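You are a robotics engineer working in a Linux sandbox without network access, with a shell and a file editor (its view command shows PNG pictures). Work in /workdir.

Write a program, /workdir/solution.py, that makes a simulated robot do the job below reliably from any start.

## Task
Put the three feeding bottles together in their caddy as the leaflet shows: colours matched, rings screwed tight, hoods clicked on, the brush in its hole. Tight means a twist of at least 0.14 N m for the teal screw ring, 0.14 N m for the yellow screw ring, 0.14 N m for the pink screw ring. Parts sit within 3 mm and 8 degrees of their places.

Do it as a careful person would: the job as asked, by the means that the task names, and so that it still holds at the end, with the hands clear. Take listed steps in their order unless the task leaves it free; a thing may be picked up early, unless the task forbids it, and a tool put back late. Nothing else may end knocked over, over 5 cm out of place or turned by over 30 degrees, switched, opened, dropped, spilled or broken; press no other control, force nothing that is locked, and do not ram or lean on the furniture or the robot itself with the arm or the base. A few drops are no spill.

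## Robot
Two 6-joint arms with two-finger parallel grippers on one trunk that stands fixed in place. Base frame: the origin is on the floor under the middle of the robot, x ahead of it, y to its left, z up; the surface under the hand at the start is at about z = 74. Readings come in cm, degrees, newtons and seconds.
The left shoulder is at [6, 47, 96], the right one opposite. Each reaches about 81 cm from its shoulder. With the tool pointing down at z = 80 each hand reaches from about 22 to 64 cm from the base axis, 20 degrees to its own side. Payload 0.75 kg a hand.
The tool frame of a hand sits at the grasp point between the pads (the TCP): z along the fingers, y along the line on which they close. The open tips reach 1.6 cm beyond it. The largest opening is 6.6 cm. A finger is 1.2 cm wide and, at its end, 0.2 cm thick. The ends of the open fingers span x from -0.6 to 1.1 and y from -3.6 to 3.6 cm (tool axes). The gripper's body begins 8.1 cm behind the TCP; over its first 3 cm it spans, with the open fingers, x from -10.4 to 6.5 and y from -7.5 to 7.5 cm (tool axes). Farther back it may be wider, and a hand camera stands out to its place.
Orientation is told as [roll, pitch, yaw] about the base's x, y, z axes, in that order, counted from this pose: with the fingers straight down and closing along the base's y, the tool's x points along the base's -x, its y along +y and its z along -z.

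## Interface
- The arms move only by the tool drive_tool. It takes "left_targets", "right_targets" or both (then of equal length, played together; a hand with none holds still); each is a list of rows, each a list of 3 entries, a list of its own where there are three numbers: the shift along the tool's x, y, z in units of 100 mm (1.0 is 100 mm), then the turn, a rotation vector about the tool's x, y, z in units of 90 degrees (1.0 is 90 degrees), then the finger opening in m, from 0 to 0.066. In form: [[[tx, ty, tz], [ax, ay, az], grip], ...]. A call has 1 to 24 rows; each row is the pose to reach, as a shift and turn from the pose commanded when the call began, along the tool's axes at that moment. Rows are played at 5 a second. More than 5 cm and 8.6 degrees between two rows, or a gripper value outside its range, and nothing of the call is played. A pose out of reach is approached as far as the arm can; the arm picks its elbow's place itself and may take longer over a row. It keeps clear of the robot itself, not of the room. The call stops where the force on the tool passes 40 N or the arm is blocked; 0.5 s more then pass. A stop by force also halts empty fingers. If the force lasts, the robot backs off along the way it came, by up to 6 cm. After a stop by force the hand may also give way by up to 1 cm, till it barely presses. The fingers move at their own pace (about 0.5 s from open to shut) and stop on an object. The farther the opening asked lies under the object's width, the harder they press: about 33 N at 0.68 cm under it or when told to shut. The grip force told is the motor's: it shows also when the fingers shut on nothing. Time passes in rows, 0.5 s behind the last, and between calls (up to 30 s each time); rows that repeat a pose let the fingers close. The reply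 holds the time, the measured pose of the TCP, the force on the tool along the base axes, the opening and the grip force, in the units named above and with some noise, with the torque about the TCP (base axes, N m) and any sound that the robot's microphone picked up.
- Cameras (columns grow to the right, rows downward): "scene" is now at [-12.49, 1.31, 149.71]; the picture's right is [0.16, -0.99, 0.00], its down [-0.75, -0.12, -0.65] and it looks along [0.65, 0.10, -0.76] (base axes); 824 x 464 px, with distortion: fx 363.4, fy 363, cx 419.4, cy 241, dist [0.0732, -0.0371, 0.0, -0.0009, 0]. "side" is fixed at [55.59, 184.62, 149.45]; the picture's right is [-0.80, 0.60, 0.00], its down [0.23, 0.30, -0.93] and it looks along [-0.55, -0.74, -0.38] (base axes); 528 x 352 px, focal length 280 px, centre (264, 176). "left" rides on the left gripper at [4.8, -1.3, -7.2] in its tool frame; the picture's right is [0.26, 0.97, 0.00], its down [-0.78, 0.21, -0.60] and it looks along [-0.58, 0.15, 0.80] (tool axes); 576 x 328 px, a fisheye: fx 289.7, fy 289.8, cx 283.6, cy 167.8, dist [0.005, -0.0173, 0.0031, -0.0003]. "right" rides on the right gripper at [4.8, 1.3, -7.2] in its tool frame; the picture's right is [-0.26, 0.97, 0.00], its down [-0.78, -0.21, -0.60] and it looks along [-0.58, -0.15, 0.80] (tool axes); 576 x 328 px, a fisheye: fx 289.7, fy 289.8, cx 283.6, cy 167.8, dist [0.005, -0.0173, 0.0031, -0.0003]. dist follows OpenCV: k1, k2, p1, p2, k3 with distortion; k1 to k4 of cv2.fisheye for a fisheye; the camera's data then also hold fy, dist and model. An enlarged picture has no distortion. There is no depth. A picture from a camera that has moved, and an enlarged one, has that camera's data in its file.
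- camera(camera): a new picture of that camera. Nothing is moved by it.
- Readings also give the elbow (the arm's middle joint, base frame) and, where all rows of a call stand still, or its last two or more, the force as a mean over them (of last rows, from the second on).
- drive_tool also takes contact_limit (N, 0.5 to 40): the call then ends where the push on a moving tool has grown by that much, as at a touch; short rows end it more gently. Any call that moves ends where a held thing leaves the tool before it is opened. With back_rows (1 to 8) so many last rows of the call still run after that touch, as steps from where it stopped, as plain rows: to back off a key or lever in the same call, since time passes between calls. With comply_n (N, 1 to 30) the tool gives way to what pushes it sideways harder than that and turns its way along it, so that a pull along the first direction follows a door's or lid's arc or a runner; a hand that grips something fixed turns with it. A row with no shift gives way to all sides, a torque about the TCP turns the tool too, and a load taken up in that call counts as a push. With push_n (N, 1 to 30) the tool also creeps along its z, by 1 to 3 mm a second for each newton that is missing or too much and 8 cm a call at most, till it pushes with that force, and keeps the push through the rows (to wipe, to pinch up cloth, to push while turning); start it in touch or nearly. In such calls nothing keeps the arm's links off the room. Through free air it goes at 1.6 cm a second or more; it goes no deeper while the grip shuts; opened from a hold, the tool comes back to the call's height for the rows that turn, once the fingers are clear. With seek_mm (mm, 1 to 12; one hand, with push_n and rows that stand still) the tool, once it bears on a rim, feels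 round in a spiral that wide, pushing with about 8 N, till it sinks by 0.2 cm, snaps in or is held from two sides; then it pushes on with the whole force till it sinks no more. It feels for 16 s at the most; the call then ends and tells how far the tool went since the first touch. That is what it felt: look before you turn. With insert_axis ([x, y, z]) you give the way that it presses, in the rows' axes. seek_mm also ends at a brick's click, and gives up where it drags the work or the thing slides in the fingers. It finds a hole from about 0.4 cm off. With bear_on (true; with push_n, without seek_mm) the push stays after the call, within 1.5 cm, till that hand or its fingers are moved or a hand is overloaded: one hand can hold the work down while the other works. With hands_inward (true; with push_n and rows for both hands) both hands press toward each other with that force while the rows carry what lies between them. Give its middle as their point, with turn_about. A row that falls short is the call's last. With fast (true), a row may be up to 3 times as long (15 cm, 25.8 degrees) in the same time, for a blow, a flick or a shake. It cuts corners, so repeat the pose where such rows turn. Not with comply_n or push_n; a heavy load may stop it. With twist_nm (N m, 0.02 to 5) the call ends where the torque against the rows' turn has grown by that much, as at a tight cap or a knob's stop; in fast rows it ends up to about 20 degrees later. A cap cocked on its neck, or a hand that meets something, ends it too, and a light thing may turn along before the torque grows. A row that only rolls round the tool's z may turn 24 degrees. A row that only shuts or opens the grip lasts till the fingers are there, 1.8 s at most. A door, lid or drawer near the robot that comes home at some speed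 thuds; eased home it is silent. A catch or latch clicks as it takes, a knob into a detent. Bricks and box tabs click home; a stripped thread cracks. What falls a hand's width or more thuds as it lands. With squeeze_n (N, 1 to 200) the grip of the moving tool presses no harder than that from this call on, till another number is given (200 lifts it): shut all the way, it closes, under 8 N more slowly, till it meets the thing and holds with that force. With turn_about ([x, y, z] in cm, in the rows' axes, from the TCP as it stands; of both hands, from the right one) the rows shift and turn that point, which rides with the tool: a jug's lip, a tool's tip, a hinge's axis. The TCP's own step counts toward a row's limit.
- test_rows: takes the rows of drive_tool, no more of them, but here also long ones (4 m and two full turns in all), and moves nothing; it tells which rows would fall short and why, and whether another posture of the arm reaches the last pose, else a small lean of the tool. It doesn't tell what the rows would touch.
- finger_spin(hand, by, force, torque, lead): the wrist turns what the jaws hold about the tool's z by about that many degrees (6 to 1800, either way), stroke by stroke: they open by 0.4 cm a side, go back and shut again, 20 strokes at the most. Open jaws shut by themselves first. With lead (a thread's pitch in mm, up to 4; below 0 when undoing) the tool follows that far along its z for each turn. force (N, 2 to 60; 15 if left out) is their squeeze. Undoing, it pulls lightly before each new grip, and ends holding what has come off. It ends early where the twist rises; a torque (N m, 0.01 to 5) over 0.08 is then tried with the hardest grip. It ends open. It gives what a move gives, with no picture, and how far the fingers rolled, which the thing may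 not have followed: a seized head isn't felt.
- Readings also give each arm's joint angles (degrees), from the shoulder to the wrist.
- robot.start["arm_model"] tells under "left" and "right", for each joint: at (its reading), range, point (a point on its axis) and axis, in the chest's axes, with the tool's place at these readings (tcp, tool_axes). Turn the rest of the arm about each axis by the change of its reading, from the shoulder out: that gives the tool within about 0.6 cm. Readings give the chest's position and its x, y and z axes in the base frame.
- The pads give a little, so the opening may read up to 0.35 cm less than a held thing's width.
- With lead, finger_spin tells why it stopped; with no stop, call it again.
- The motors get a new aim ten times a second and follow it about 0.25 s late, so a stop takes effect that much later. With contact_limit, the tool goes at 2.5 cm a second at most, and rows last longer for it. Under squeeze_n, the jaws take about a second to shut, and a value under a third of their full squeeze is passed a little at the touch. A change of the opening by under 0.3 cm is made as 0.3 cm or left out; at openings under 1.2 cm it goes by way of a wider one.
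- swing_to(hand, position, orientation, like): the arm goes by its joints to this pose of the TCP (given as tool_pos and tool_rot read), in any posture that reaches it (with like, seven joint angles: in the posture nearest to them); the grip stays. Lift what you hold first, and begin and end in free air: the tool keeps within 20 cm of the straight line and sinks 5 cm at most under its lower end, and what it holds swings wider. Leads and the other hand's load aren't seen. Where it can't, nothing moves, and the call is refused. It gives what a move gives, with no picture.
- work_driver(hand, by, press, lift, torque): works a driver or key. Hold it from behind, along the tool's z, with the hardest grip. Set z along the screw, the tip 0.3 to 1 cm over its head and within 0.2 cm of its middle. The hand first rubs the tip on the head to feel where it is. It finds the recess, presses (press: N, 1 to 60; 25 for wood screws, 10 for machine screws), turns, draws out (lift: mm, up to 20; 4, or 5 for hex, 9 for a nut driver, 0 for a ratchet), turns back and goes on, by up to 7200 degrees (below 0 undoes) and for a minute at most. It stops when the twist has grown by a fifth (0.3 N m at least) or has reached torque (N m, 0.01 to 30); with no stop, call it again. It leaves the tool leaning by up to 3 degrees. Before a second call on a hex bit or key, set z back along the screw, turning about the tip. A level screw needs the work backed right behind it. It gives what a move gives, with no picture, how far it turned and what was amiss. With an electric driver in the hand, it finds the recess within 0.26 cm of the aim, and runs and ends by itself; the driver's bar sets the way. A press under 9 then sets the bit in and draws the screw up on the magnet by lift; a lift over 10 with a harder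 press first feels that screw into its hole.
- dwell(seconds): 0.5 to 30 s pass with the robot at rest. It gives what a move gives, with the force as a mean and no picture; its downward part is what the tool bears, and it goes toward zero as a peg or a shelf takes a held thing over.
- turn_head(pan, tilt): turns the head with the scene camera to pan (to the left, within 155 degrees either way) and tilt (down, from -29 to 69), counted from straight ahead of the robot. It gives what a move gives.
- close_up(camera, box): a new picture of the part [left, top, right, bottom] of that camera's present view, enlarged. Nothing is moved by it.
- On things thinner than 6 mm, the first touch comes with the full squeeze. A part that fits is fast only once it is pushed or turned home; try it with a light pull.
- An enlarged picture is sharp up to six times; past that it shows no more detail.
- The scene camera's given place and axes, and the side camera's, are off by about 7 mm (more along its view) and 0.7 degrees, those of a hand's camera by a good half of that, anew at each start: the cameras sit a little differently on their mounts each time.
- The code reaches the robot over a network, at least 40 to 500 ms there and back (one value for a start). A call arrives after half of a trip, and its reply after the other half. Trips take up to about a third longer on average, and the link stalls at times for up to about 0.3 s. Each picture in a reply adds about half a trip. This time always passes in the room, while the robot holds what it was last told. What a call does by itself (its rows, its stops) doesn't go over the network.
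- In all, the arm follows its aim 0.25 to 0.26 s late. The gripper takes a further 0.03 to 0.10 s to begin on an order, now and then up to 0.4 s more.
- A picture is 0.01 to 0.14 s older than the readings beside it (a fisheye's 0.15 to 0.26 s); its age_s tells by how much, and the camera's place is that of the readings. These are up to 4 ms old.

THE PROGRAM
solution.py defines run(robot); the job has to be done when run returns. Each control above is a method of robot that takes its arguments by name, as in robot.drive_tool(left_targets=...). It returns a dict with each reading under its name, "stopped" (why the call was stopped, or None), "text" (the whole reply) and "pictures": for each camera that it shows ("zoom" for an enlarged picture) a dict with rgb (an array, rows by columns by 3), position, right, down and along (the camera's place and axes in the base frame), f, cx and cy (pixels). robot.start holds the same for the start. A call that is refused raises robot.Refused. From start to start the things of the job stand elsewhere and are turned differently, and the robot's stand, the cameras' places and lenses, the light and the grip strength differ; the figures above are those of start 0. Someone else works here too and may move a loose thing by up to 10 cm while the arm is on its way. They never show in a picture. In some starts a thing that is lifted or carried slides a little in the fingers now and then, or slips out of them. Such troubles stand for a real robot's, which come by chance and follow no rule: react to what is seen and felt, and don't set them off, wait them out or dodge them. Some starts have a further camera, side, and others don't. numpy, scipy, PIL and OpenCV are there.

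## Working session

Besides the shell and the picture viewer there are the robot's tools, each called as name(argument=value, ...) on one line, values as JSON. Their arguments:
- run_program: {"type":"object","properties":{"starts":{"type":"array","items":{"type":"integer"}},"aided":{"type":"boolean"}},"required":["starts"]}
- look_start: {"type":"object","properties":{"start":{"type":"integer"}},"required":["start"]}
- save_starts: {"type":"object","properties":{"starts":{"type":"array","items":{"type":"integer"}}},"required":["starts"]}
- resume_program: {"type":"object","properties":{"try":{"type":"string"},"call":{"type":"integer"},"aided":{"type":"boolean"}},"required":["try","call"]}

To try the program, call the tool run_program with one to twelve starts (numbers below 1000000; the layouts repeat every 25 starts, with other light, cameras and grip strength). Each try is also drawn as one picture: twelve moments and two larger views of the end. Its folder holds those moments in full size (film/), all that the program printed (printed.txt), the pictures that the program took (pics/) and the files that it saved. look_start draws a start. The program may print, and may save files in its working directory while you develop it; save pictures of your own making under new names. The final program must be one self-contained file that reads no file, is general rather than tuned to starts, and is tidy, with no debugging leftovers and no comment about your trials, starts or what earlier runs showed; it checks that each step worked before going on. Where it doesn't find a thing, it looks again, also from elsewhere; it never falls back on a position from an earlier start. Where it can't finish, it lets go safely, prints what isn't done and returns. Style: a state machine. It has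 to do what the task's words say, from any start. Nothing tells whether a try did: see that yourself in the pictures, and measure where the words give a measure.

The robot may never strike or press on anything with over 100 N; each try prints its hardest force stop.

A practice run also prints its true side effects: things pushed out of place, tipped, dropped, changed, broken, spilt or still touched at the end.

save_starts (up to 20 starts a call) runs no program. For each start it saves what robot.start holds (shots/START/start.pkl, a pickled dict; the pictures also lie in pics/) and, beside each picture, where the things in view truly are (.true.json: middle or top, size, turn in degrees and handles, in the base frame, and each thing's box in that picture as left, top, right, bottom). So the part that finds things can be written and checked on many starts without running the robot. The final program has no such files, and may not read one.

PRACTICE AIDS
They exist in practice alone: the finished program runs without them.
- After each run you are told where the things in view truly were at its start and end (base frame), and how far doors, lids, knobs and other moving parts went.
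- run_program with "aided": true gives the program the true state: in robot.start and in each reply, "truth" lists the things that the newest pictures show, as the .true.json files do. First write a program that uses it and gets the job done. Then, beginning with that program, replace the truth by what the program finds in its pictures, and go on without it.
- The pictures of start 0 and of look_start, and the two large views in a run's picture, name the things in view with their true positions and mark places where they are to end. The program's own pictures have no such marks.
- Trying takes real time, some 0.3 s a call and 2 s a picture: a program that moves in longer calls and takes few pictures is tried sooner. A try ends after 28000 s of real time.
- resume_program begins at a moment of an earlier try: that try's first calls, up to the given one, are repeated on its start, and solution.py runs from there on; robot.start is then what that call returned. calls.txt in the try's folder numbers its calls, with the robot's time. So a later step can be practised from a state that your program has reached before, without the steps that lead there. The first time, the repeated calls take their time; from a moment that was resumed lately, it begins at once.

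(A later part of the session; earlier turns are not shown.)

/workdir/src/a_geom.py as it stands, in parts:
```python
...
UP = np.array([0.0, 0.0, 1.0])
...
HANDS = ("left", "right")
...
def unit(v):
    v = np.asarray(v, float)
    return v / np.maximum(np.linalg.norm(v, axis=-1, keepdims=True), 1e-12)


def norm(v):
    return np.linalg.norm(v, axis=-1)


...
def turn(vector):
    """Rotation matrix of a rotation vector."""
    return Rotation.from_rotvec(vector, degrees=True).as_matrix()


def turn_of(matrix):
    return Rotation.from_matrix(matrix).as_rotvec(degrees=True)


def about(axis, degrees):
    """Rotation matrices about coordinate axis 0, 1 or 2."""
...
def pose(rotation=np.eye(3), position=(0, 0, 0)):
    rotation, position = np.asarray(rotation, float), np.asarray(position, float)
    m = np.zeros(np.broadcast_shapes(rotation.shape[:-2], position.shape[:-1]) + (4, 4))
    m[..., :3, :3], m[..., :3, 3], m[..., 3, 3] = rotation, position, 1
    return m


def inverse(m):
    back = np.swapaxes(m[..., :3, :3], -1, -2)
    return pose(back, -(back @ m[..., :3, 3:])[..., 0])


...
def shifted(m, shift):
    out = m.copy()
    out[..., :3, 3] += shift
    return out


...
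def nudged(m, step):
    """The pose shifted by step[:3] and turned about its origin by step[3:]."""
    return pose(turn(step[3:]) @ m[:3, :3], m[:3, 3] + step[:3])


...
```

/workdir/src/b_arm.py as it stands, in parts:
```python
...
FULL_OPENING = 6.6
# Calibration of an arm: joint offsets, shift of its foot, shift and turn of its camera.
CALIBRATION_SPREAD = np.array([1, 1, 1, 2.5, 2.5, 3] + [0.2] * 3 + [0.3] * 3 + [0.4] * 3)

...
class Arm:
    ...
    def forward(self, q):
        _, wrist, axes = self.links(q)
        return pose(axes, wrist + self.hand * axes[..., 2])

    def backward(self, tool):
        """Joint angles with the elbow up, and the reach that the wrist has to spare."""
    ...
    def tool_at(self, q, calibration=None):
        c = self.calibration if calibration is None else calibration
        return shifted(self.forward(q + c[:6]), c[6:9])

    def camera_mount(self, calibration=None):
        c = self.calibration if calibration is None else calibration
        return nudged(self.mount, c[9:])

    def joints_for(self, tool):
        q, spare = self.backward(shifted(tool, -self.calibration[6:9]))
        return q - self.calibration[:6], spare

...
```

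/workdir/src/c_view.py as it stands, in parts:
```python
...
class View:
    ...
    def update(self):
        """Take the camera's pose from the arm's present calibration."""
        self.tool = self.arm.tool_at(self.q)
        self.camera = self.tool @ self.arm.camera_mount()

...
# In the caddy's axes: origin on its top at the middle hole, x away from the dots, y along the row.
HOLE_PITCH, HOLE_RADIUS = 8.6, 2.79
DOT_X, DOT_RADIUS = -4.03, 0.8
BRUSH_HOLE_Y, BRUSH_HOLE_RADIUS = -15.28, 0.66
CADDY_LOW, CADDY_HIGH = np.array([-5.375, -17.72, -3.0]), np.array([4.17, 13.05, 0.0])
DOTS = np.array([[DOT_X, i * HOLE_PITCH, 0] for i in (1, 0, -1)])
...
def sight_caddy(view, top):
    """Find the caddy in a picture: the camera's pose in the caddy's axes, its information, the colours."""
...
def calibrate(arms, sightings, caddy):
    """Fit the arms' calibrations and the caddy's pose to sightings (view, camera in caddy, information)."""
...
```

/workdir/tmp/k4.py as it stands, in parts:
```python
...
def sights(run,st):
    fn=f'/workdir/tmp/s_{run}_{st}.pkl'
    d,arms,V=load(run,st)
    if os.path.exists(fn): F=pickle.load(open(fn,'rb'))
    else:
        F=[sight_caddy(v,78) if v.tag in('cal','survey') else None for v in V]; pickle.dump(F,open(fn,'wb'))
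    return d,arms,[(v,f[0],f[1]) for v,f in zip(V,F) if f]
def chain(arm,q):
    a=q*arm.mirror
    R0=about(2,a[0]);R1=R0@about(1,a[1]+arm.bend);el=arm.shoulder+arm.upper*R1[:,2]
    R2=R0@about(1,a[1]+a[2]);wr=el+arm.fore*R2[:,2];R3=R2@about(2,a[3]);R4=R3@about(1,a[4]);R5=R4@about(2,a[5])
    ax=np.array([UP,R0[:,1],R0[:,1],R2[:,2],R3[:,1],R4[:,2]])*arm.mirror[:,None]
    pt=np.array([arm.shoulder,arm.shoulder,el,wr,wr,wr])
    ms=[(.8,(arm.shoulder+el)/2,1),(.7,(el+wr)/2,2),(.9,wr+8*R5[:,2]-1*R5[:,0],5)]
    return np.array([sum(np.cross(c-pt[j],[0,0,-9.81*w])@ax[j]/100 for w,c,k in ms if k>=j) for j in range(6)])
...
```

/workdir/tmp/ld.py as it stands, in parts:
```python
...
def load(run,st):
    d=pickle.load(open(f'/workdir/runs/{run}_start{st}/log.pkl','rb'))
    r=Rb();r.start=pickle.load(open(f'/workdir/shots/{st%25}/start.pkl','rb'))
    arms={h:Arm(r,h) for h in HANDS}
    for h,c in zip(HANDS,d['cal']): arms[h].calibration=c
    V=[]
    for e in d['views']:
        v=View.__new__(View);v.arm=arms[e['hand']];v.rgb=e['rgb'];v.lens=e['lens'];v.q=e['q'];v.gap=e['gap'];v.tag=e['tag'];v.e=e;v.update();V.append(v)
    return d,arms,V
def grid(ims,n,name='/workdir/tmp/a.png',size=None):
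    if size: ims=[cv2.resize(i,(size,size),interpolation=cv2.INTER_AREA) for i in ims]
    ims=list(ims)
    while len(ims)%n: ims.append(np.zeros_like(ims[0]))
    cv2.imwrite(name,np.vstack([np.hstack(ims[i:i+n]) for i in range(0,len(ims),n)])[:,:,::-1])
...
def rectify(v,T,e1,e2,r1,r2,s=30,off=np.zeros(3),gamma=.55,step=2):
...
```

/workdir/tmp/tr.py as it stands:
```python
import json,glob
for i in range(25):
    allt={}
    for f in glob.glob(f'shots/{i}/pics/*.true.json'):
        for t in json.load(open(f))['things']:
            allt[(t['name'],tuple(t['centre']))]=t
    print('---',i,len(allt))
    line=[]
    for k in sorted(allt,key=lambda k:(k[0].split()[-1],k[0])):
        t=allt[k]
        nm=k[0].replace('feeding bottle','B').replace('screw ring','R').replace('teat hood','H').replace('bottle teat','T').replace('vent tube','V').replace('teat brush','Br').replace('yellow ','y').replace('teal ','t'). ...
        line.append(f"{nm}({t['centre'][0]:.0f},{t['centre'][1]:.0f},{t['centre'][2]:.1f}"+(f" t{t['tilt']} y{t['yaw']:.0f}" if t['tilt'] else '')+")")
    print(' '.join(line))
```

```bash
cd /workdir && cat > tmp/k5.py <<'EOF'
from k4 import *
for terms in sys.argv[1:]:
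    print('=====',terms)
    for run,st in (('007',0),('007',13),('007',23),('006',0),('006',9)):
        try: d,arms,S=sights(run,st)
        except Exception as e: print(run,st,e); continue
        A=list(arms.values())
        Q=np.array([s[0].q for s in S]);own=np.array([A.index(s[0].arm) for s in S]);tau=np.array([chain(s[0].arm,s[0].q) for s in S])
        dq=np.zeros_like(Q)
        for k in range(1,len(S)): dq[k]=np.sign(Q[k]-Q[k-1]) if own[k]==own[k-1] else 0
        seen=np.array([s[1] for s in S])
        n=15+6*len([t for t in terms if t in 'gsbk'])+3*('r' in terms)+1*('z' in terms)+1*('f' in terms)+3*('l' in terms)
        W=np.array([np.linalg.cholesky(np.linalg.inv(0.3*np.linalg.inv(s[2])+np.diag([.03]*3+[.05]*3)**2)).T for s in S])
        L0=[(a.upper,a.fore,a.hand) for a in A]
        def res(x,full=False):
            cad=nudged(d['caddy'],np.r_[x[:3],0,0,x[3]]);out=np.zeros((len(S),6))
            for i,a in enumerate(A):
                c=x[4+i*n:4+(i+1)*n];o=own==i;q=Q[o].copy();k=15;se=seen[o].copy()
                if 'g' in terms: q+=c[k:k+6]*tau[o];k+=6
                if 's' in terms: q+=c[k:k+6]*np.sign(tau[o]);k+=6
                if 'b' in terms: q+=c[k:k+6]*dq[o];k+=6
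                if 'k' in terms: q+=c[k:k+6]*(Q[o]-[45,20,80,0,60,0])/45;k+=6
                if 'l' in terms: a.upper,a.fore,a.hand=np.array(L0[i])+c[k:k+3]*[1,1,0];k+=3
                T=a.tool_at(q,c[:15])
                a.upper,a.fore,a.hand=L0[i]
                if 'r' in terms: T=pose(turn(c[k:k+3]),a.shoulder-turn(c[k:k+3])@a.shoulder)@T;k+=3
                if 'z' in terms: se[:,:3,3]*=1+c[k]/100;k+=1
                if 'f' in terms: se[:,:3,3]-=se[:,:3,2]*norm(se[:,:3,3])[:,None]*c[k]/100;k+=1
                told=inverse(cad)@T@a.camera_mount(c[:15])
                out[o]=np.c_[told[:,:3,3]-se[:,:3,3],turn_of(told[:,:3,:3]@np.swapaxes(se[:,:3,:3],1,2))]
            if full: return out,cad
            return np.r_[(W@out[...,None]).ravel(),x/np.r_[20,20,.4,10,np.tile(np.r_[CALIBRATION_SPREAD,[2]*(n-15)],2)]]
        r=least_squares(res,np.zeros(4+2*n),method='lm',max_nfev=2000)
        o,cad=res(r.x,True)
        print(st,len(S),'C',cad[:3,3],np.degrees(np.arctan2(cad[1,0],cad[0,0])).round(2),'rms',o.std(0)*[10,10,10,1,1,1],'cost',round(r.cost))
        for i in(0,1):
            x=r.x[4+i*n:4+(i+1)*n];print('   off',x[:6],'base',x[6:9],'cam',x[9:15],*[x[k:k+6] for k in range(15,n,6)])
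EOF
export OMP_NUM_THREADS=1 OPENBLAS_NUM_THREADS=1; cd tmp && python k5.py z f bz; python tr.py 2>/dev/null | head -0; cd ..; python tmp/tr.py | grep -o -E "^--- [0-9]+|Br\([^)]*\)" | paste - - | tr '\n' ' '
```

```text
===== z
0 27 C [48.28  2.12 78.05] 0.52 rms [0.73 0.59 0.85 0.11 0.14 0.15] cost 270
   off [-1.23 -0.67  0.34  2.75  1.78 -4.32] base [ 0.02  0.18 -0.1 ] cam [-0.2  -0.15  0.19  0.01 -0.11  0.11] [-1.05]
   off [-0.48  0.04 -0.    2.26  0.05 -3.18] base [-0.02 -0.18  0.1 ] cam [-0.22 -0.02 -0.09 -0.04  0.05 -0.06] [-0.97]
13 27 C [58.38 -7.6  78.09] 0.68 rms [0.84 0.72 0.93 0.14 0.14 0.09] cost 241
   off [-0.14  0.14  0.3  -2.6   2.91 -0.77] base [ 0.04 -0.38  0.06] cam [ 0.01 -0.14  0.12  0.03  0.38  0.03] [-0.91]
   off [ 1.42  0.12 -0.45 -3.29  0.57 -4.27] base [-0.04  0.38 -0.09] cam [ 0.31 -0.02  0.33 -0.18  0.01 -0.06] [-1.3]
23 24 C [58.9  12.27 78.14] 0.46 rms [1.11 0.63 0.79 0.16 0.2  0.12] cost 269
   off [-0.14 -0.08 -0.18 -1.07  0.51  1.03] base [ 0.02 -0.05  0.01] cam [ 0.43 -0.23 -0.57  0.12  0.22 -0.  ] [-0.99]
   off [ 0.5   0.09 -0.39 -0.49 -1.58 -0.66] base [-0.02  0.05 -0.02] cam [-0.56 -0.47  0.09 -0.21  0.13  0.04] [-1.14]
0 9 C [48.39  1.92 78.01] 0.48 rms [0.42 0.13 0.44 0.02 0.08 0.04] cost 14
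   off [-1.31 -0.44  0.08  2.84  1.73 -4.42] base [0.02 0.13 0.06] cam [-0.2  -0.19  0.2   0.03 -0.12  0.11] [-0.65]
   off [-0.59 -0.35  0.26  2.15  0.09 -3.22] base [-0.02 -0.13 -0.06] cam [-0.21 -0.04  0.02 -0.02  0.08 -0.06] [-1.2]
9 11 C [53.52  1.65 78.06] -0.12 rms [0.72 0.29 0.56 0.06 0.15 0.07] cost 39
   off [ 0.4  -0.13 -0.22 -1.78  1.33 -1.26] base [ 0.   -0.26 -0.1 ] cam [-0.6   0.01  0.49 -0.06  0.14  0.05] [-0.87]
   off [ 0.41 -0.03 -0.02 -2.22  1.2   2.04] base [-0.    0.26  0.05] cam [ 0.4   0.23 -0.47 -0.15  0.12  0.02] [-1.08]
===== f
0 27 C [48.29  2.15 78.03] 0.54 rms [0.83 0.65 0.83 0.11 0.14 0.15] cost 281
   off [-1.25 -0.65  0.32  2.75  1.77 -4.33] base [ 0.02  0.19 -0.09] cam [-0.31 -0.11  0.15  0.01 -0.12  0.11] [-1.08]
   off [-0.46  0.07 -0.04  2.26  0.05 -3.18] base [-0.02 -0.19  0.1 ] cam [-0.35 -0.06 -0.13 -0.04  0.05 -0.06] [-0.98]
13 27 C [58.42 -7.57 78.06] 0.7 rms [0.82 0.82 0.93 0.14 0.15 0.1 ] cost 262
   off [-0.16  0.13  0.3  -2.61  2.91 -0.77] base [ 0.04 -0.35  0.05] cam [-0.11 -0.1   0.14  0.03  0.39  0.03] [-1.02]
   off [ 1.43  0.16 -0.49 -3.27  0.56 -4.3 ] base [-0.04  0.35 -0.07] cam [ 0.19 -0.05  0.25 -0.19  0.01 -0.06] [-1.14]
23 24 C [58.93 12.29 78.13] 0.45 rms [1.12 0.52 0.78 0.16 0.2  0.12] cost 282
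   off [-0.15 -0.06 -0.2  -1.04  0.49  1.  ] base [ 0.02 -0.04  0.02] cam [ 0.33 -0.21 -0.62  0.14  0.22  0.  ] [-0.99]
   off [ 0.5   0.07 -0.38 -0.49 -1.57 -0.65] base [-0.02  0.04 -0.02] cam [-0.71 -0.52  0.08 -0.21  0.15  0.04] [-1.18]
0 9 C [48.38  1.98 78.03] 0.51 rms [0.35 0.22 0.38 0.02 0.08 0.04] cost 14
   off [-1.35 -0.53  0.19  2.85  1.7  -4.43] base [0.02 0.1  0.03] cam [-0.32 -0.16  0.18  0.03 -0.12  0.12] [-0.86]
   off [-0.58 -0.37  0.28  2.16  0.09 -3.25] base [-0.02 -0.1  -0.04] cam [-0.35 -0.08 -0.01 -0.02  0.08 -0.06] [-1.25]
9 11 C [53.54  1.7  78.09] -0.09 rms [0.67 0.3  0.46 0.06 0.16 0.08] cost 43
   off [ 0.33 -0.23 -0.11 -1.77  1.32 -1.29] base [ 0.   -0.3  -0.12] cam [-0.71  0.04  0.44 -0.05  0.14  0.05] [-0.94]
   off [ 0.37 -0.12  0.12 -2.21  1.08  1.96] base [-0.    0.3   0.06] cam [ 0.19  0.16 -0.44 -0.17  0.13  0.02] [-1.36]
===== bz
0 27 C [48.3   2.14 78.06] 0.52 rms [0.68 0.6  0.78 0.09 0.13 0.11] cost 188
   off [-1.27 -0.69  0.33  2.83  1.77 -4.36] base [ 0.02  0.19 -0.12] cam [-0.2  -0.15  0.17  0.04 -0.09  0.11] [-0.03 -0.04 -0.09 -0.14 -0.1  -0.11] [-1.03]
   off [-0.47  0.06 -0.04  2.22  0.06 -3.14] base [-0.02 -0.19  0.12] cam [-0.26 -0.03  0.03 -0.06  0.05 -0.06] [ 0.04 -0.07 -0.04 -0.   -0.   -0.08] [-1.19]
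13 27 C [58.37 -7.59 78.07] 0.68 rms [0.82 0.68 0.92 0.13 0.14 0.07] cost 213
   off [-0.15  0.11  0.33 -2.57  2.9  -0.79] base [ 0.04 -0.4   0.03] cam [ 0.02 -0.15  0.09  0.03  0.39  0.04] [-0.03 -0.03 -0.04 -0.09  0.    0.02] [-0.88]
   off [ 1.41  0.16 -0.41 -3.28  0.53 -4.29] base [-0.04  0.4  -0.05] cam [ 0.32 -0.02  0.33 -0.17 -0.   -0.06] [-0.01  0.   -0.   -0.04  0.01 -0.08] [-1.28]
23 24 C [58.92 12.2  78.09] 0.42 rms [1.06 0.62 0.7  0.12 0.18 0.09] cost 187
   off [-0.06  0.03 -0.26 -1.11  0.48  1.05] base [ 0.01 -0.02  0.04] cam [ 0.46 -0.25 -0.55  0.18  0.21  0.  ] [-0.02 -0.07 -0.04 -0.15 -0.04 -0.06] [-0.9]
   off [ 0.5   0.05 -0.29 -0.48 -1.63 -0.59] base [-0.01  0.02 -0.04] cam [-0.56 -0.47  0.13 -0.16  0.14  0.04] [-0.    0.03 -0.05 -0.12 -0.06 -0.03] [-1.17]
0 9 C [48.27  2.06 77.98] 0.57 rms [0.33 0.18 0.35 0.02 0.07 0.02] cost 9
   off [-1.28 -0.4   0.47  2.71  1.26 -4.21] base [0.02 0.18 0.03] cam [-0.12 -0.29 -0.12  0.11 -0.08  0.12] [-0.23 -0.07 -0.15  0.   -0.19 -0.07] [-0.58]
   off [-0.37 -0.32  0.02  2.09  0.27 -3.08] base [-0.02 -0.18 -0.03] cam [-0.16 -0.01  0.1  -0.04  0.1  -0.06] [ 0.02  0.03  0.06 -0.02 -0.   -0.04] [-0.98]
9 11 C [53.56  1.73 77.94] -0.1 rms [0.72 0.36 0.6  0.06 0.13 0.05] cost 29
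   off [ 0.42 -0.07 -0.2  -1.74  1.25 -1.24] base [ 0.   -0.17 -0.17] cam [-0.6   0.04  0.44 -0.1   0.17  0.04] [-0.05  0.02  0.02  0.07  0.07  0.08] [-0.78]
   off [ 0.52  0.08 -0.29 -2.22  1.3   2.13] base [-0.    0.17  0.16] cam [ 0.46  0.28 -0.28 -0.13  0.23  0.01] [ 0.06 -0.02 -0.03  0.01 -0.16  0.02] [-0.84]
--- 0	Br(34,-13,80.9) --- 1	Br(44,-8,80.9) --- 2	Br(38,-23,80.9) --- 3	Br(44,-8,80.9) --- 4	Br(38,-8,80.9) --- 5	Br(38,-18,80.9) --- 6	Br(38,-13,80.9) --- 7	Br(38,-13,80.9) --- 8	Br(38,-13,80.9) --- 9	Br(38,-13,80.9) --- 10	Br(38,-13,80.9) --- 11	Br(44,-13,80.9) --- 12	Br(38,-13,80.9) --- 13	Br(44,-23,80.9) --- 14	Br(38,-3,80.9) --- 15	Br(38,-13,80.9) --- 16	Br(38,-13,80.9) --- 17	Br(38,-8,80.9) --- 18	Br(38,-23,80.9) --- 19	Br(38,-3,80.9) --- 20	Br(38,-13,80.9) --- 21	Br(38,-8,80.9) --- 22	Br(38,-18,80.9) --- 23	Br(44,-3,80.9) --- 24	Br(38,-13,80.9) 
```

```bash
cd /workdir && cat > tmp/k6.py <<'EOF'
from k4 import *
def fwd(arm,q,e):
    a=q*arm.mirror
    R0=turn(e['r'])@about(2,a[:,0])@about(0,e['t'][0]);R1=R0@about(1,a[:,1]+arm.bend);el=arm.shoulder+(arm.upper+e['l'][0])*R1[...,2]
    R1=R1@about(2,e['u'][0])@about(0,e['t'][1])
    R2=R1@about(1,a[:,2]-arm.bend);wr=el+(arm.fore+e['l'][1])*R2[...,2]
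    R5=R2@about(2,a[:,3])@about(0,e['w'][0])@about(1,a[:,4])@about(0,e['w'][1])@about(2,a[:,5])
    return pose(R5,wr+arm.hand*R5[...,2])
SZ=dict(g=6,b=6,r=3,t=2,l=2,u=1,w=2,k=6,s=6)
for terms in sys.argv[1:]:
    print('=====',terms)
    for run,st in (('007',0),('007',13),('007',23)):
        d,arms,S=sights(run,st)
        A=list(arms.values())
        Q=np.array([s[0].q for s in S]);own=np.array([A.index(s[0].arm) for s in S]);tau=np.array([chain(s[0].arm,s[0].q) for s in S])
        dq=np.zeros_like(Q)
        for k in range(1,len(S)): dq[k]=np.sign(Q[k]-Q[k-1]) if own[k]==own[k-1] else 0
        seen=np.array([s[1] for s in S]);seen[:,:3,3]*=8.5/8.6
        n=15+sum(SZ.get(t,0) for t in terms)
        W=np.array([np.linalg.cholesky(np.linalg.inv(0.3*np.linalg.inv(s[2])+np.diag([.03]*3+[.05]*3)**2)).T for s in S])
        def split(c):
            e={t:np.zeros(m) for t,m in SZ.items()};k=15
            for t in terms:
                if t in SZ: e[t]=c[k:k+SZ[t]];k+=SZ[t]
            return e
        def res(x,full=False):
            cad=nudged(d['caddy'],np.r_[x[:3],0,0,x[3]]);out=np.zeros((len(S),6))
            for i,a in enumerate(A):
                c=x[4+i*n:4+(i+1)*n];o=own==i;se=seen[o];e=split(c)
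                q=Q[o]+c[:6]+e['g']*tau[o]+e['b']*dq[o]+e['k']*(Q[o]-[45,20,80,0,60,0])/45+e['s']*np.sign(tau[o])
                T=shifted(fwd(a,q,e),c[6:9])
                told=inverse(cad)@T@a.camera_mount(c[:15])
                out[o]=np.c_[told[:,:3,3]-se[:,:3,3],turn_of(told[:,:3,:3]@np.swapaxes(se[:,:3,:3],1,2))]
            if full: return out,cad
            return np.r_[(W@out[...,None]).ravel(),x/np.r_[20,20,.4,10,np.tile(np.r_[CALIBRATION_SPREAD,[1]*(n-15)],2)]]
        r=least_squares(res,np.zeros(4+2*n),method='lm',max_nfev=3000)
        o,cad=res(r.x,True)
        print(st,len(S),'C',cad[:3,3],np.degrees(np.arctan2(cad[1,0],cad[0,0])).round(2),'rms',o.std(0)*[10,10,10,1,1,1],'cost',round(r.cost))
        for i in(0,1):
            x=r.x[4+i*n:4+(i+1)*n];e=split(x);print('   off',x[:6],'base',x[6:9],'cam',x[9:15],*[e[t] for t in terms if t in SZ])
        if 'v' in terms and st==23: print(np.c_[Q.round(),o*[10,10,10,1,1,1]])
EOF
export OMP_NUM_THREADS=1 OPENBLAS_NUM_THREADS=1; cd tmp && python k6.py u r l w bv
```

```text
===== u
0 27 C [48.28  2.13 78.05] 0.53 rms [0.7  0.57 0.87 0.1  0.14 0.15] cost 264
   off [-1.25 -0.68  0.35  2.74  1.78 -4.32] base [ 0.02  0.17 -0.1 ] cam [-0.21 -0.14  0.22  0.01 -0.11  0.11] [-0.03]
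   off [-0.36  0.03  0.    2.3   0.05 -3.2 ] base [-0.02 -0.17  0.11] cam [-0.24 -0.03 -0.   -0.03  0.06 -0.06] [-0.13]
13 27 C [58.37 -7.56 78.09] 0.7 rms [0.85 0.72 0.95 0.14 0.15 0.09] cost 241
   off [-0.14  0.13  0.31 -2.59  2.91 -0.77] base [ 0.04 -0.38  0.04] cam [-0.02 -0.14  0.18  0.03  0.39  0.04] [0.03]
   off [ 1.49  0.14 -0.47 -3.27  0.57 -4.28] base [-0.04  0.38 -0.07] cam [ 0.32 -0.01  0.29 -0.17  0.01 -0.06] [-0.05]
23 24 C [58.89 12.26 78.15] 0.46 rms [1.13 0.65 0.78 0.16 0.2  0.11] cost 268
   off [-0.13 -0.09 -0.17 -1.07  0.51  1.02] base [ 0.02 -0.05  0.01] cam [ 0.41 -0.23 -0.52  0.12  0.23 -0.  ] [0.01]
   off [ 0.55  0.08 -0.38 -0.46 -1.58 -0.65] base [-0.02  0.05 -0.02] cam [-0.57 -0.46  0.1  -0.21  0.13  0.03] [-0.06]
===== r
0 27 C [48.29  2.09 78.06] 0.37 rms [0.55 0.44 0.5  0.09 0.13 0.14] cost 202
   off [-0.63 -0.5   0.28  2.67  1.77 -4.56] base [ 0.01  0.16 -0.1 ] cam [-0.23 -0.14  0.22 -0.03 -0.07  0.11] [-0.29  0.13  0.63]
   off [-0.23 -0.    0.06  2.34  0.04 -2.96] base [-0.01 -0.16  0.1 ] cam [-0.23 -0.   -0.02 -0.05  0.04 -0.06] [-0.14 -0.2  -0.23]
13 27 C [58.22 -7.61 78.04] 0.67 rms [0.67 0.4  0.63 0.07 0.1  0.07] cost 100
   off [ 0.03 -0.18  0.26 -2.49  2.92 -0.52] base [ 0.02 -0.23  0.07] cam [ 0.   -0.19  0.24  0.01  0.34  0.04] [ 0.49  0.02 -0.03]
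   off [ 0.82 -0.2  -0.43 -3.2   0.6  -3.94] base [-0.02  0.23 -0.08] cam [ 0.34  0.08  0.24 -0.08 -0.09 -0.07] [-0.49  0.13  0.82]
23 24 C [58.84 12.29 78.1 ] 0.45 rms [1.14 0.53 0.59 0.1  0.2  0.11] cost 198
   off [-0.05 -0.6  -0.14 -1.06  0.53  1.05] base [ 0.01 -0.01  0.01] cam [ 0.44 -0.25 -0.53  0.08  0.16  0.  ] [0.3  0.45 0.05]
   off [ 0.3  -0.09 -0.37 -0.42 -1.58 -0.5 ] base [-0.01  0.01 -0.01] cam [-0.55 -0.44  0.12 -0.17  0.08  0.03] [-0.27  0.    0.3 ]
===== l
0 27 C [48.19  2.05 78.09] 0.48 rms [0.73 0.58 0.85 0.11 0.14 0.15] cost 268
   off [-1.19 -0.66  0.33  2.75  1.78 -4.32] base [ 0.02  0.08 -0.06] cam [-0.2  -0.15  0.18  0.01 -0.12  0.11] [-0.06 -0.03]
   off [-0.51  0.05 -0.01  2.26  0.05 -3.18] base [-0.02 -0.08  0.06] cam [-0.23 -0.02 -0.16 -0.04  0.05 -0.06] [-0.06 -0.11]
13 27 C [58.42 -7.47 78.06] 0.76 rms [0.86 0.72 0.93 0.14 0.14 0.09] cost 239
   off [-0.22  0.14  0.29 -2.6   2.91 -0.77] base [ 0.04 -0.36  0.07] cam [-0.01 -0.14  0.17  0.03  0.38  0.03] [-0.08  0.02]
   off [ 1.5   0.12 -0.44 -3.29  0.57 -4.27] base [-0.04  0.36 -0.09] cam [ 0.31 -0.02  0.37 -0.18  0.01 -0.06] [0.07 0.06]
23 24 C [58.85 12.15 78.18] 0.4 rms [1.1  0.66 0.75 0.16 0.2  0.12] cost 262
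   off [-0.08 -0.07 -0.18 -1.07  0.51  1.03] base [ 0.01 -0.12  0.1 ] cam [ 0.42 -0.23 -0.53  0.12  0.22 -0.  ] [-0.08  0.03]
   off [ 0.45  0.09 -0.39 -0.49 -1.58 -0.65] base [-0.01  0.12 -0.12] cam [-0.55 -0.47 -0.01 -0.2   0.13  0.04] [ 0.03 -0.14]
===== w
0 27 C [48.29  2.12 78.06] 0.52 rms [0.72 0.55 0.85 0.11 0.15 0.14] cost 252
   off [-1.25 -0.65  0.31  2.64  1.79 -4.19] base [ 0.02  0.17 -0.11] cam [-0.21 -0.15  0.21  0.02 -0.11  0.11] [0.14 0.05]
   off [-0.49  0.04 -0.    2.28  0.05 -3.15] base [-0.02 -0.17  0.11] cam [-0.24 -0.02 -0.02 -0.04  0.05 -0.06] [-0.06  0.04]
13 27 C [58.38 -7.56 78.1 ] 0.7 rms [0.86 0.73 0.92 0.14 0.14 0.09] cost 232
   off [-0.18  0.11  0.3  -2.75  2.93 -0.67] base [ 0.04 -0.39  0.03] cam [-0.02 -0.14  0.17  0.04  0.39  0.03] [0.04 0.12]
   off [ 1.44  0.14 -0.47 -3.32  0.57 -4.23] base [-0.04  0.39 -0.06] cam [ 0.33 -0.02  0.29 -0.18  0.02 -0.06] [-0.04 -0.01]
23 24 C [58.89 12.28 78.15] 0.48 rms [1.12 0.64 0.77 0.16 0.2  0.11] cost 262
   off [-0.17 -0.11 -0.14 -1.18  0.51  1.02] base [ 0.02 -0.06  0.01] cam [ 0.42 -0.23 -0.53  0.13  0.22 -0.  ] [-0.06  0.14]
   off [ 0.51  0.09 -0.39 -0.54 -1.58 -0.63] base [-0.02  0.06 -0.02] cam [-0.56 -0.47  0.1  -0.21  0.13  0.04] [-0.   -0.05]
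===== bv
0 27 C [48.3   2.15 78.07] 0.53 rms [0.68 0.61 0.77 0.09 0.13 0.11] cost 188
   off [-1.27 -0.71  0.35  2.83  1.77 -4.36] base [ 0.02  0.19 -0.12] cam [-0.22 -0.15  0.21  0.04 -0.09  0.11] [-0.03 -0.03 -0.09 -0.13 -0.1  -0.11]
   off [-0.46  0.06 -0.04  2.22  0.06 -3.14] base [-0.02 -0.19  0.12] cam [-0.26 -0.03  0.02 -0.06  0.05 -0.06] [ 0.04 -0.07 -0.04 -0.   -0.   -0.08]
13 27 C [58.36 -7.54 78.08] 0.71 rms [0.84 0.71 0.93 0.13 0.14 0.07] cost 215
   off [-0.18  0.08  0.37 -2.58  2.9  -0.78] base [ 0.04 -0.41  0.  ] cam [-0.01 -0.16  0.13  0.02  0.4   0.04] [-0.03 -0.04 -0.05 -0.08  0.    0.02]
   off [ 1.45  0.17 -0.42 -3.28  0.53 -4.29] base [-0.04  0.41 -0.03] cam [ 0.33 -0.01  0.29 -0.17 -0.01 -0.06] [-0.01  0.   -0.   -0.04  0.01 -0.08]
23 24 C [58.9  12.23 78.1 ] 0.43 rms [1.09 0.62 0.68 0.12 0.18 0.09] cost 188
   off [-0.08 -0.01 -0.22 -1.11  0.48  1.05] base [ 0.01 -0.02  0.03] cam [ 0.43 -0.24 -0.48  0.17  0.22 -0.  ] [-0.02 -0.07 -0.04 -0.15 -0.04 -0.06]
   off [ 0.51  0.05 -0.29 -0.48 -1.62 -0.59] base [-0.01  0.02 -0.03] cam [-0.56 -0.47  0.13 -0.16  0.14  0.04] [-0.    0.03 -0.05 -0.12 -0.06 -0.03]
[[  46.      5.     88.     -3.     62.    -23.      0.11   -1.8     0.23    0.09   -0.01   -0.07]
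 [  28.     34.     64.     13.     65.    -40.      1.38    0.11    0.8    -0.      0.23    0.07]
 [  31.     -9.    125.      6.     25.    -55.     -1.13    0.15    0.38    0.11   -0.06    0.1 ]
 [  14.     -7.    139.     82.     26.   -106.     -1.      0.16    0.8     0.04   -0.05    0.09]
 [  -5.     31.     82.     54.     71.   -152.      0.48   -1.29   -0.84   -0.22    0.06   -0.19]
 [  52.     44.     38.    -25.     84.   -165.      1.05   -0.57    0.79    0.2     0.03   -0.  ]
 [  38.     25.     81.     -1.     44.    137.      1.55   -0.24    0.3    -0.01    0.31   -0.05]
 [  43.     -9.    123.    -19.     17.    159.     -0.11    0.23    0.44   -0.09   -0.17    0.11]
 [   3.     13.     98.     56.     55.    134.      1.01    0.32   -0.76   -0.17    0.22    0.15]
 [  18.     43.     40.     27.     82.    162.     -3.59    1.13   -0.12   -0.32   -0.61    0.08]
 [  76.     36.     69.    -50.     76.    143.     -1.02    0.65   -1.3     0.05   -0.25   -0.05]
 [  46.      5.     88.     -3.     62.    -23.      0.31    0.17   -0.06   -0.02   -0.07    0.09]
 [  50.     15.     89.    -16.     40.    -65.      0.23    0.38    0.83   -0.01    0.16   -0.03]
 [  66.     42.     40.    -34.     81.    -73.      0.52    0.51    1.06   -0.06    0.15   -0.05]
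 [  44.     40.     63.      6.     40.   -142.     -0.43   -0.26    0.17   -0.11   -0.13   -0.04]
 [  28.     52.     34.     33.     72.   -146.     -0.17   -0.02   -0.85    0.09   -0.06   -0.09]
 [  17.     33.     77.     55.     58.   -134.      0.3     0.54   -0.51   -0.04    0.05    0.09]
 [  29.     13.    111.     69.     30.    -90.     -0.27   -0.4    -0.33    0.09    0.04   -0.1 ]
 [  57.      9.    116.    -67.     20.     37.     -0.29    0.23    0.17    0.04   -0.1     0.03]
 [  79.     36.     72.    -53.     68.     50.      0.03    0.34    1.08   -0.05    0.1    -0.1 ]
 [  32.     30.     81.     48.     36.    161.      0.12   -0.43    0.09    0.07   -0.      0.  ]
 [  54.     -6.     93.      0.     78.      2.     -1.56   -0.56   -0.35    0.18   -0.06   -0.03]
 [  37.     24.     52.      1.     89.      1.      1.54   -0.28    0.67    0.16    0.08    0.17]
 [  53.     -7.     93.     -0.     80.      4.     -0.38   -0.68   -1.09   -0.03   -0.07    0.14]]
```

```bash
cd /workdir && python - <<'EOF'
import re
s=open('src/c_view.py').read()
s=s.replace("HOLE_PITCH, HOLE_RADIUS = 8.6, 2.79","HOLE_PITCH, HOLE_RADIUS = 8.5, 2.757")
s=s.replace("DOT_X, DOT_RADIUS = -4.03, 0.8","DOT_X, DOT_RADIUS = -3.983, 0.79")
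s=s.replace("-15.28, 0.66","-15.1, 0.652")
s=s.replace("np.array([-5.375, -17.72, -3.0]), np.array([4.17, 13.05, 0.0])","np.array([-5.31, -17.51, -3.0]), np.array([4.12, 12.9, 0.0])")
open('src/c_view.py','w').write(s)
s=open('src/b_arm.py').read()
s=s.replace("""# Calibration of an arm: joint offsets, shift of its foot, shift and turn of its camera.
CALIBRATION_SPREAD = np.array([1, 1, 1, 2.5, 2.5, 3] + [0.2] * 3 + [0.3] * 3 + [0.4] * 3)""","""# Calibration of an arm: joint offsets, shift and tilt of its foot, shift and turn of its camera.
CALIBRATION_SPREAD = np.array([1, 1, 1, 2.5, 2.5, 3] + [0.2] * 3 + [0.35] * 2 + [0.35] * 3 + [0.35] * 3)""")
s=s.replace("""        return shifted(self.forward(q + c[:6]), c[6:9])
""","""        return self.foot(c) @ self.forward(q + c[:6])

    def foot(self, c):
        tilt = about(0, c[9]) @ about(1, c[10])
        return pose(tilt, self.shoulder + c[6:9] - tilt @ self.shoulder)
""")
s=s.replace("nudged(self.mount, c[9:])","nudged(self.mount, c[11:])")
s=s.replace("self.backward(shifted(tool, -self.calibration[6:9]))","self.backward(inverse(self.foot(self.calibration)) @ tool)")
open('src/b_arm.py','w').write(s)
s=open('tmp/ld.py').read()
s=s.replace("for h,c in zip(HANDS,d['cal']): arms[h].calibration=c","for h,c in zip(HANDS,d['cal']): arms[h].calibration=c if len(c)>15 else np.insert(c,9,[0,0])")
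s+='''
def recal(run,st):
    import os
    d,arms,V=load(run,st);fn=f'/workdir/tmp/r_{run}_{st}.pkl'
    if os.path.exists(fn): cal,caddy=pickle.load(open(fn,'rb'))
    else:
        S=[(v,*f[:2]) for v in V if v.tag in('cal','survey') for f in [sight_caddy(v,78)] if f]
        caddy,m=calibrate(list(arms.values()),S,d['caddy']);cal=[a.calibration for a in arms.values()]
        print(caddy[:3,3],np.degrees(np.arctan2(caddy[1,0],caddy[0,0])),m.round(1),*cal,sep='\\n')
        pickle.dump((cal,caddy),open(fn,'wb'))
    for a,c in zip(arms.values(),cal): a.calibration=c
    for v in V: v.update()
    return caddy,arms,V
'''
open('tmp/ld.py','w').write(s)
EOF
export OMP_NUM_THREADS=1 OPENBLAS_NUM_THREADS=1; cd tmp && cat > t2.py <<'EOF'
from ld import *
for st in (13,23,0): caddy,arms,V=recal('007',st)
P=[v for v in V if isinstance(v.tag,dict)]
print([v.tag['name'] for v in P])
grid([(255*(v.rgb/255.)**.6).astype(np.uint8)[::-1,::-1] for v in P],3,size=480)
EOF
python t2.py
```

```text
[58.21 -7.64 78.03]
0.6391312070608234
[1.5 0.9 3.  3.7 0.8 4.3 1.9 3.3 4.1 3.4 4.8 1.7 2.1 2.  1.2 2.2 0.9 1.4 2.7 2.4 2.1 2.3 1.6 1.3 0.7 1.  1.4]
[ 0.07 -0.17  0.25 -2.48  2.91 -0.55  0.04 -0.23  0.07  0.48  0.03  0.   -0.19  0.25  0.01  0.33  0.02]
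[ 1.61 -0.21 -0.41 -3.2   0.6  -3.96 -0.04  0.23 -0.09 -0.47  0.14  0.34  0.07  0.25 -0.08 -0.09 -0.05]
[58.83 12.3  78.11]
0.45911983859386823
[3.5 3.4 6.3 3.5 7.7 3.9 5.8 2.9 3.4 4.1 1.4 2.7 3.  2.6 1.8 2.5 3.2 2.1 2.6 5.4 2.7 5.2 2.2 2.3]
[-0.1  -0.64 -0.14 -1.08  0.55  1.05  0.02 -0.01  0.01  0.31  0.49  0.45 -0.25 -0.53  0.07  0.14 -0.  ]
[ 0.59 -0.13 -0.38 -0.42 -1.58 -0.49 -0.02  0.01 -0.01 -0.29  0.06 -0.55 -0.45  0.14 -0.16  0.08  0.02]
[48.29  2.06 78.05]
0.3284361799102574
[2.2 5.2 4.2 9.1 5.3 2.3 8.1 3.  3.5 3.6 2.8 1.8 3.  1.2 1.7 1.8 3.  2.  3.1 1.2 2.3 2.4 2.8 1.5 4.9 2.9 1. ]
[-1.24 -0.42  0.24  2.65  1.75 -4.58  0.02  0.17 -0.08 -0.29  0.13 -0.23 -0.14  0.23 -0.   -0.1   0.08]
[-0.49 -0.01  0.09  2.34  0.03 -2.97 -0.02 -0.17  0.08 -0.12 -0.2  -0.23 -0.   -0.02 -0.05  0.04 -0.05]
['bottle', 'neck', 'teat', 'vent', 'venttop', 'ring', 'brush', 'brushlow']
```

View /workdir/tmp/a.png

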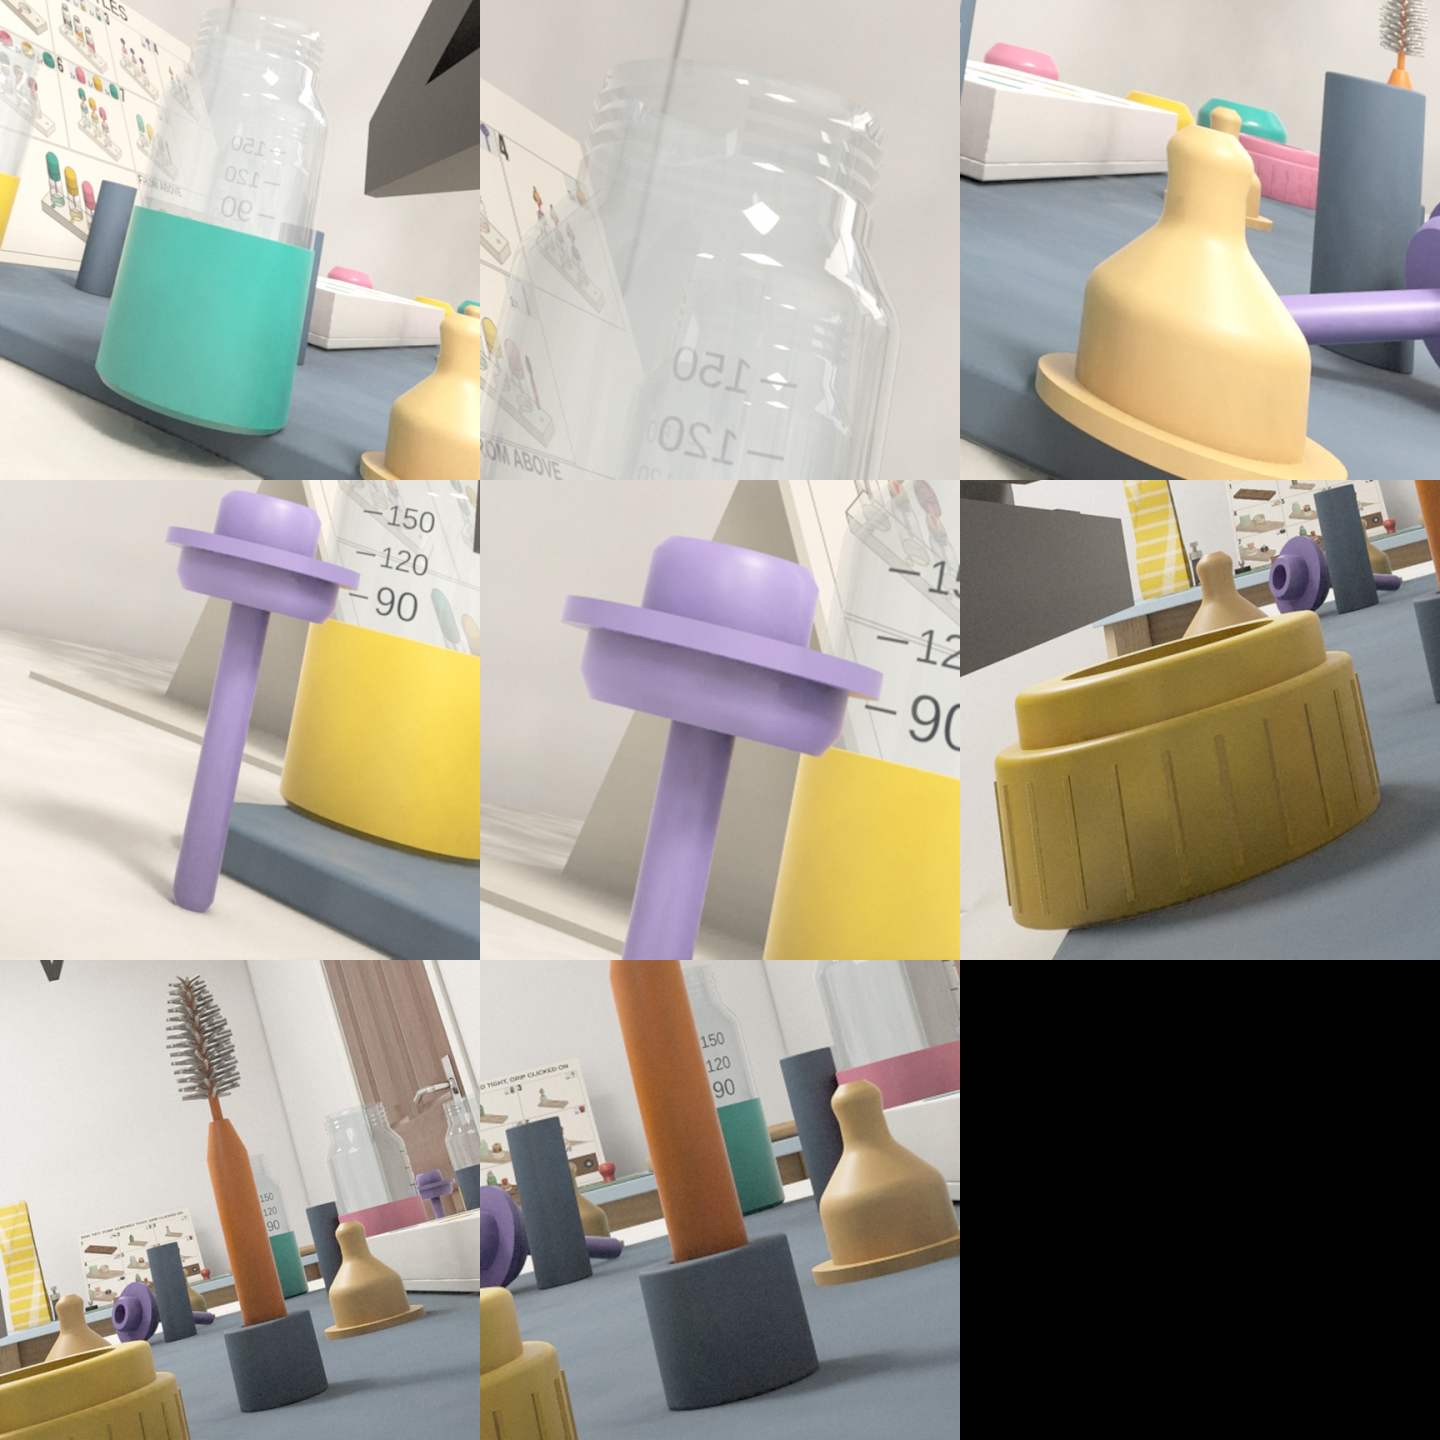

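```bash
cd /workdir && python - <<'EOF'
import json,glob
for f in sorted(glob.glob('shots/0/pics/*scene*.true.json')):
    d=json.load(open(f))
    print({k:v for k,v in d.items() if k!='things'})
    for t in d['things']: print({k:v for k,v in t.items() if k!='box'})
EOF
export OMP_NUM_THREADS=1 OPENBLAS_NUM_THREADS=1; cd tmp && cat > t3.py <<'EOF'
from ld import *
caddy,arms,V=recal('007',0)
P={v.tag['name']:v for v in V if isinstance(v.tag,dict)}
def prof(name,base,r1,r2,s,step=.5):
    v=P[name];d=np.array(base)-v.camera[:3,3];d[2]=0;e1=np.cross(unit(d),UP)
    print(name,'dist',norm(d),'cam h',v.camera[2,3]-base[2])
    return rectify(v,pose(np.eye(3),base),e1,UP,r1,r2,s,step=step)
a=prof('teat',[33.8,34.8,75],(-3,3),(-1,5),120)
b=prof('ring',[28.1,-20.2,75],(-3,3),(-1,5),120)
c=prof('venttop',[56,38.3,74],(-3,3),(3,9),120)
d=prof('neck',[40.5,35.3,75],(-3,3),(6,12),120)
grid([a,b,c,d],2)
EOF
python t3.py
```

```text
{'time_s': 0.0}
{'name': 'teal feeding bottle', 'centre': [40.5, 35.3, 80.4], 'size': [5.4, 5.4, 10.8], 'yaw': 12.0, 'tilt': 0, 'foot_top_z': [75.0, 85.8]}
{'name': 'vent tube', 'centre': [32.1, 26.1, 76.3], 'size': [4.0, 4.0, 7.5], 'yaw': -54.0, 'tilt': 75, 'foot_top_z': [73.4, 79.2]}
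{'name': 'bottle teat', 'centre': [27.5, 2.9, 77.0], 'size': [4.0, 4.0, 4.0], 'yaw': 100.0, 'tilt': 0, 'foot_top_z': [75.0, 79.0]}
{'name': 'yellow feeding bottle', 'centre': [57.8, 29.1, 80.4], 'size': [5.4, 5.4, 10.8], 'yaw': -167.0, 'tilt': 0, 'foot_top_z': [75.0, 85.8]}
{'name': 'vent tube', 'centre': [56.0, 38.3, 77.7], 'size': [4.0, 4.0, 7.5], 'yaw': -57.0, 'tilt': 0, 'foot_top_z': [74.0, 81.5]}
{'name': 'bottle teat', 'centre': [33.8, 34.8, 77.0], 'size': [4.0, 4.0, 4.0], 'yaw': -97.0, 'tilt': 0, 'foot_top_z': [75.0, 79.0]}
{'name': 'pink feeding bottle', 'centre': [46.3, 20.1, 80.4], 'size': [5.4, 5.4, 10.8], 'yaw': 60.0, 'tilt': 0, 'foot_top_z': [75.0, 85.8]}
{'name': 'vent tube', 'centre': [59.6, 8.9, 75.7], 'size': [4.0, 4.0, 7.5], 'yaw': 51.0, 'tilt': 84, 'foot_top_z': [72.8, 78.7]}
{'name': 'bottle teat', 'centre': [39.0, -1.7, 77.0], 'size': [4.0, 4.0, 4.0], 'yaw': 107.0, 'tilt': 0, 'foot_top_z': [75.0, 79.0]}
{'name': 'teat brush', 'centre': [33.5, -13.0, 80.9], 'size': [2.0, 2.0, 11.8], 'yaw': -90.0, 'tilt': 0, 'foot_top_z': [75.0, 86.8]}
{'name': 'teal screw ring', 'centre': [49.7, -21.0, 76.3], 'size': [5.2, 5.2, 2.7], 'yaw': 115.0, 'tilt': 0, 'foot_top_z': [75.0, 77.7]}
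{'name': 'teal teat hood', 'centre': [42.5, -31.8, 77.1], 'size': [5.1, 5.1, 4.2], 'yaw': -55.0, 'tilt': 0, 'foot_top_z': [75.0, 79.2]}
{'name': 'yellow screw ring', 'centre': [28.1, -20.2, 76.3], 'size': [5.2, 5.2, 2.7], 'yaw': 105.0, 'tilt': 0, 'foot_top_z': [75.0, 77.7]}
{'name': 'yellow teat hood', 'centre': [49.4, -41.9, 76.1], 'size': [5.1, 5.1, 4.2], 'yaw': 116.0, 'tilt': 0, 'foot_top_z': [74.0, 78.2]}
{'name': 'pink screw ring', 'centre': [39.6, -23.1, 76.3], 'size': [5.2, 5.2, 2.7], 'yaw': -112.0, 'tilt': 0, 'foot_top_z': [75.0, 77.7]}
{'name': 'pink teat hood', 'centre': [56.7, -32.9, 77.1], 'size': [5.1, 5.1, 4.2], 'yaw': 59.0, 'tilt': 0, 'foot_top_z': [75.0, 79.2]}
teat dist 21.133176520968227 cam h 4.543877473783354
ring dist 19.844133120228335 cam h 3.9058890357228364
venttop dist 23.611547636880616 cam h 5.388430404961383
neck dist 22.855444621387605 cam h 4.543929404541018
```

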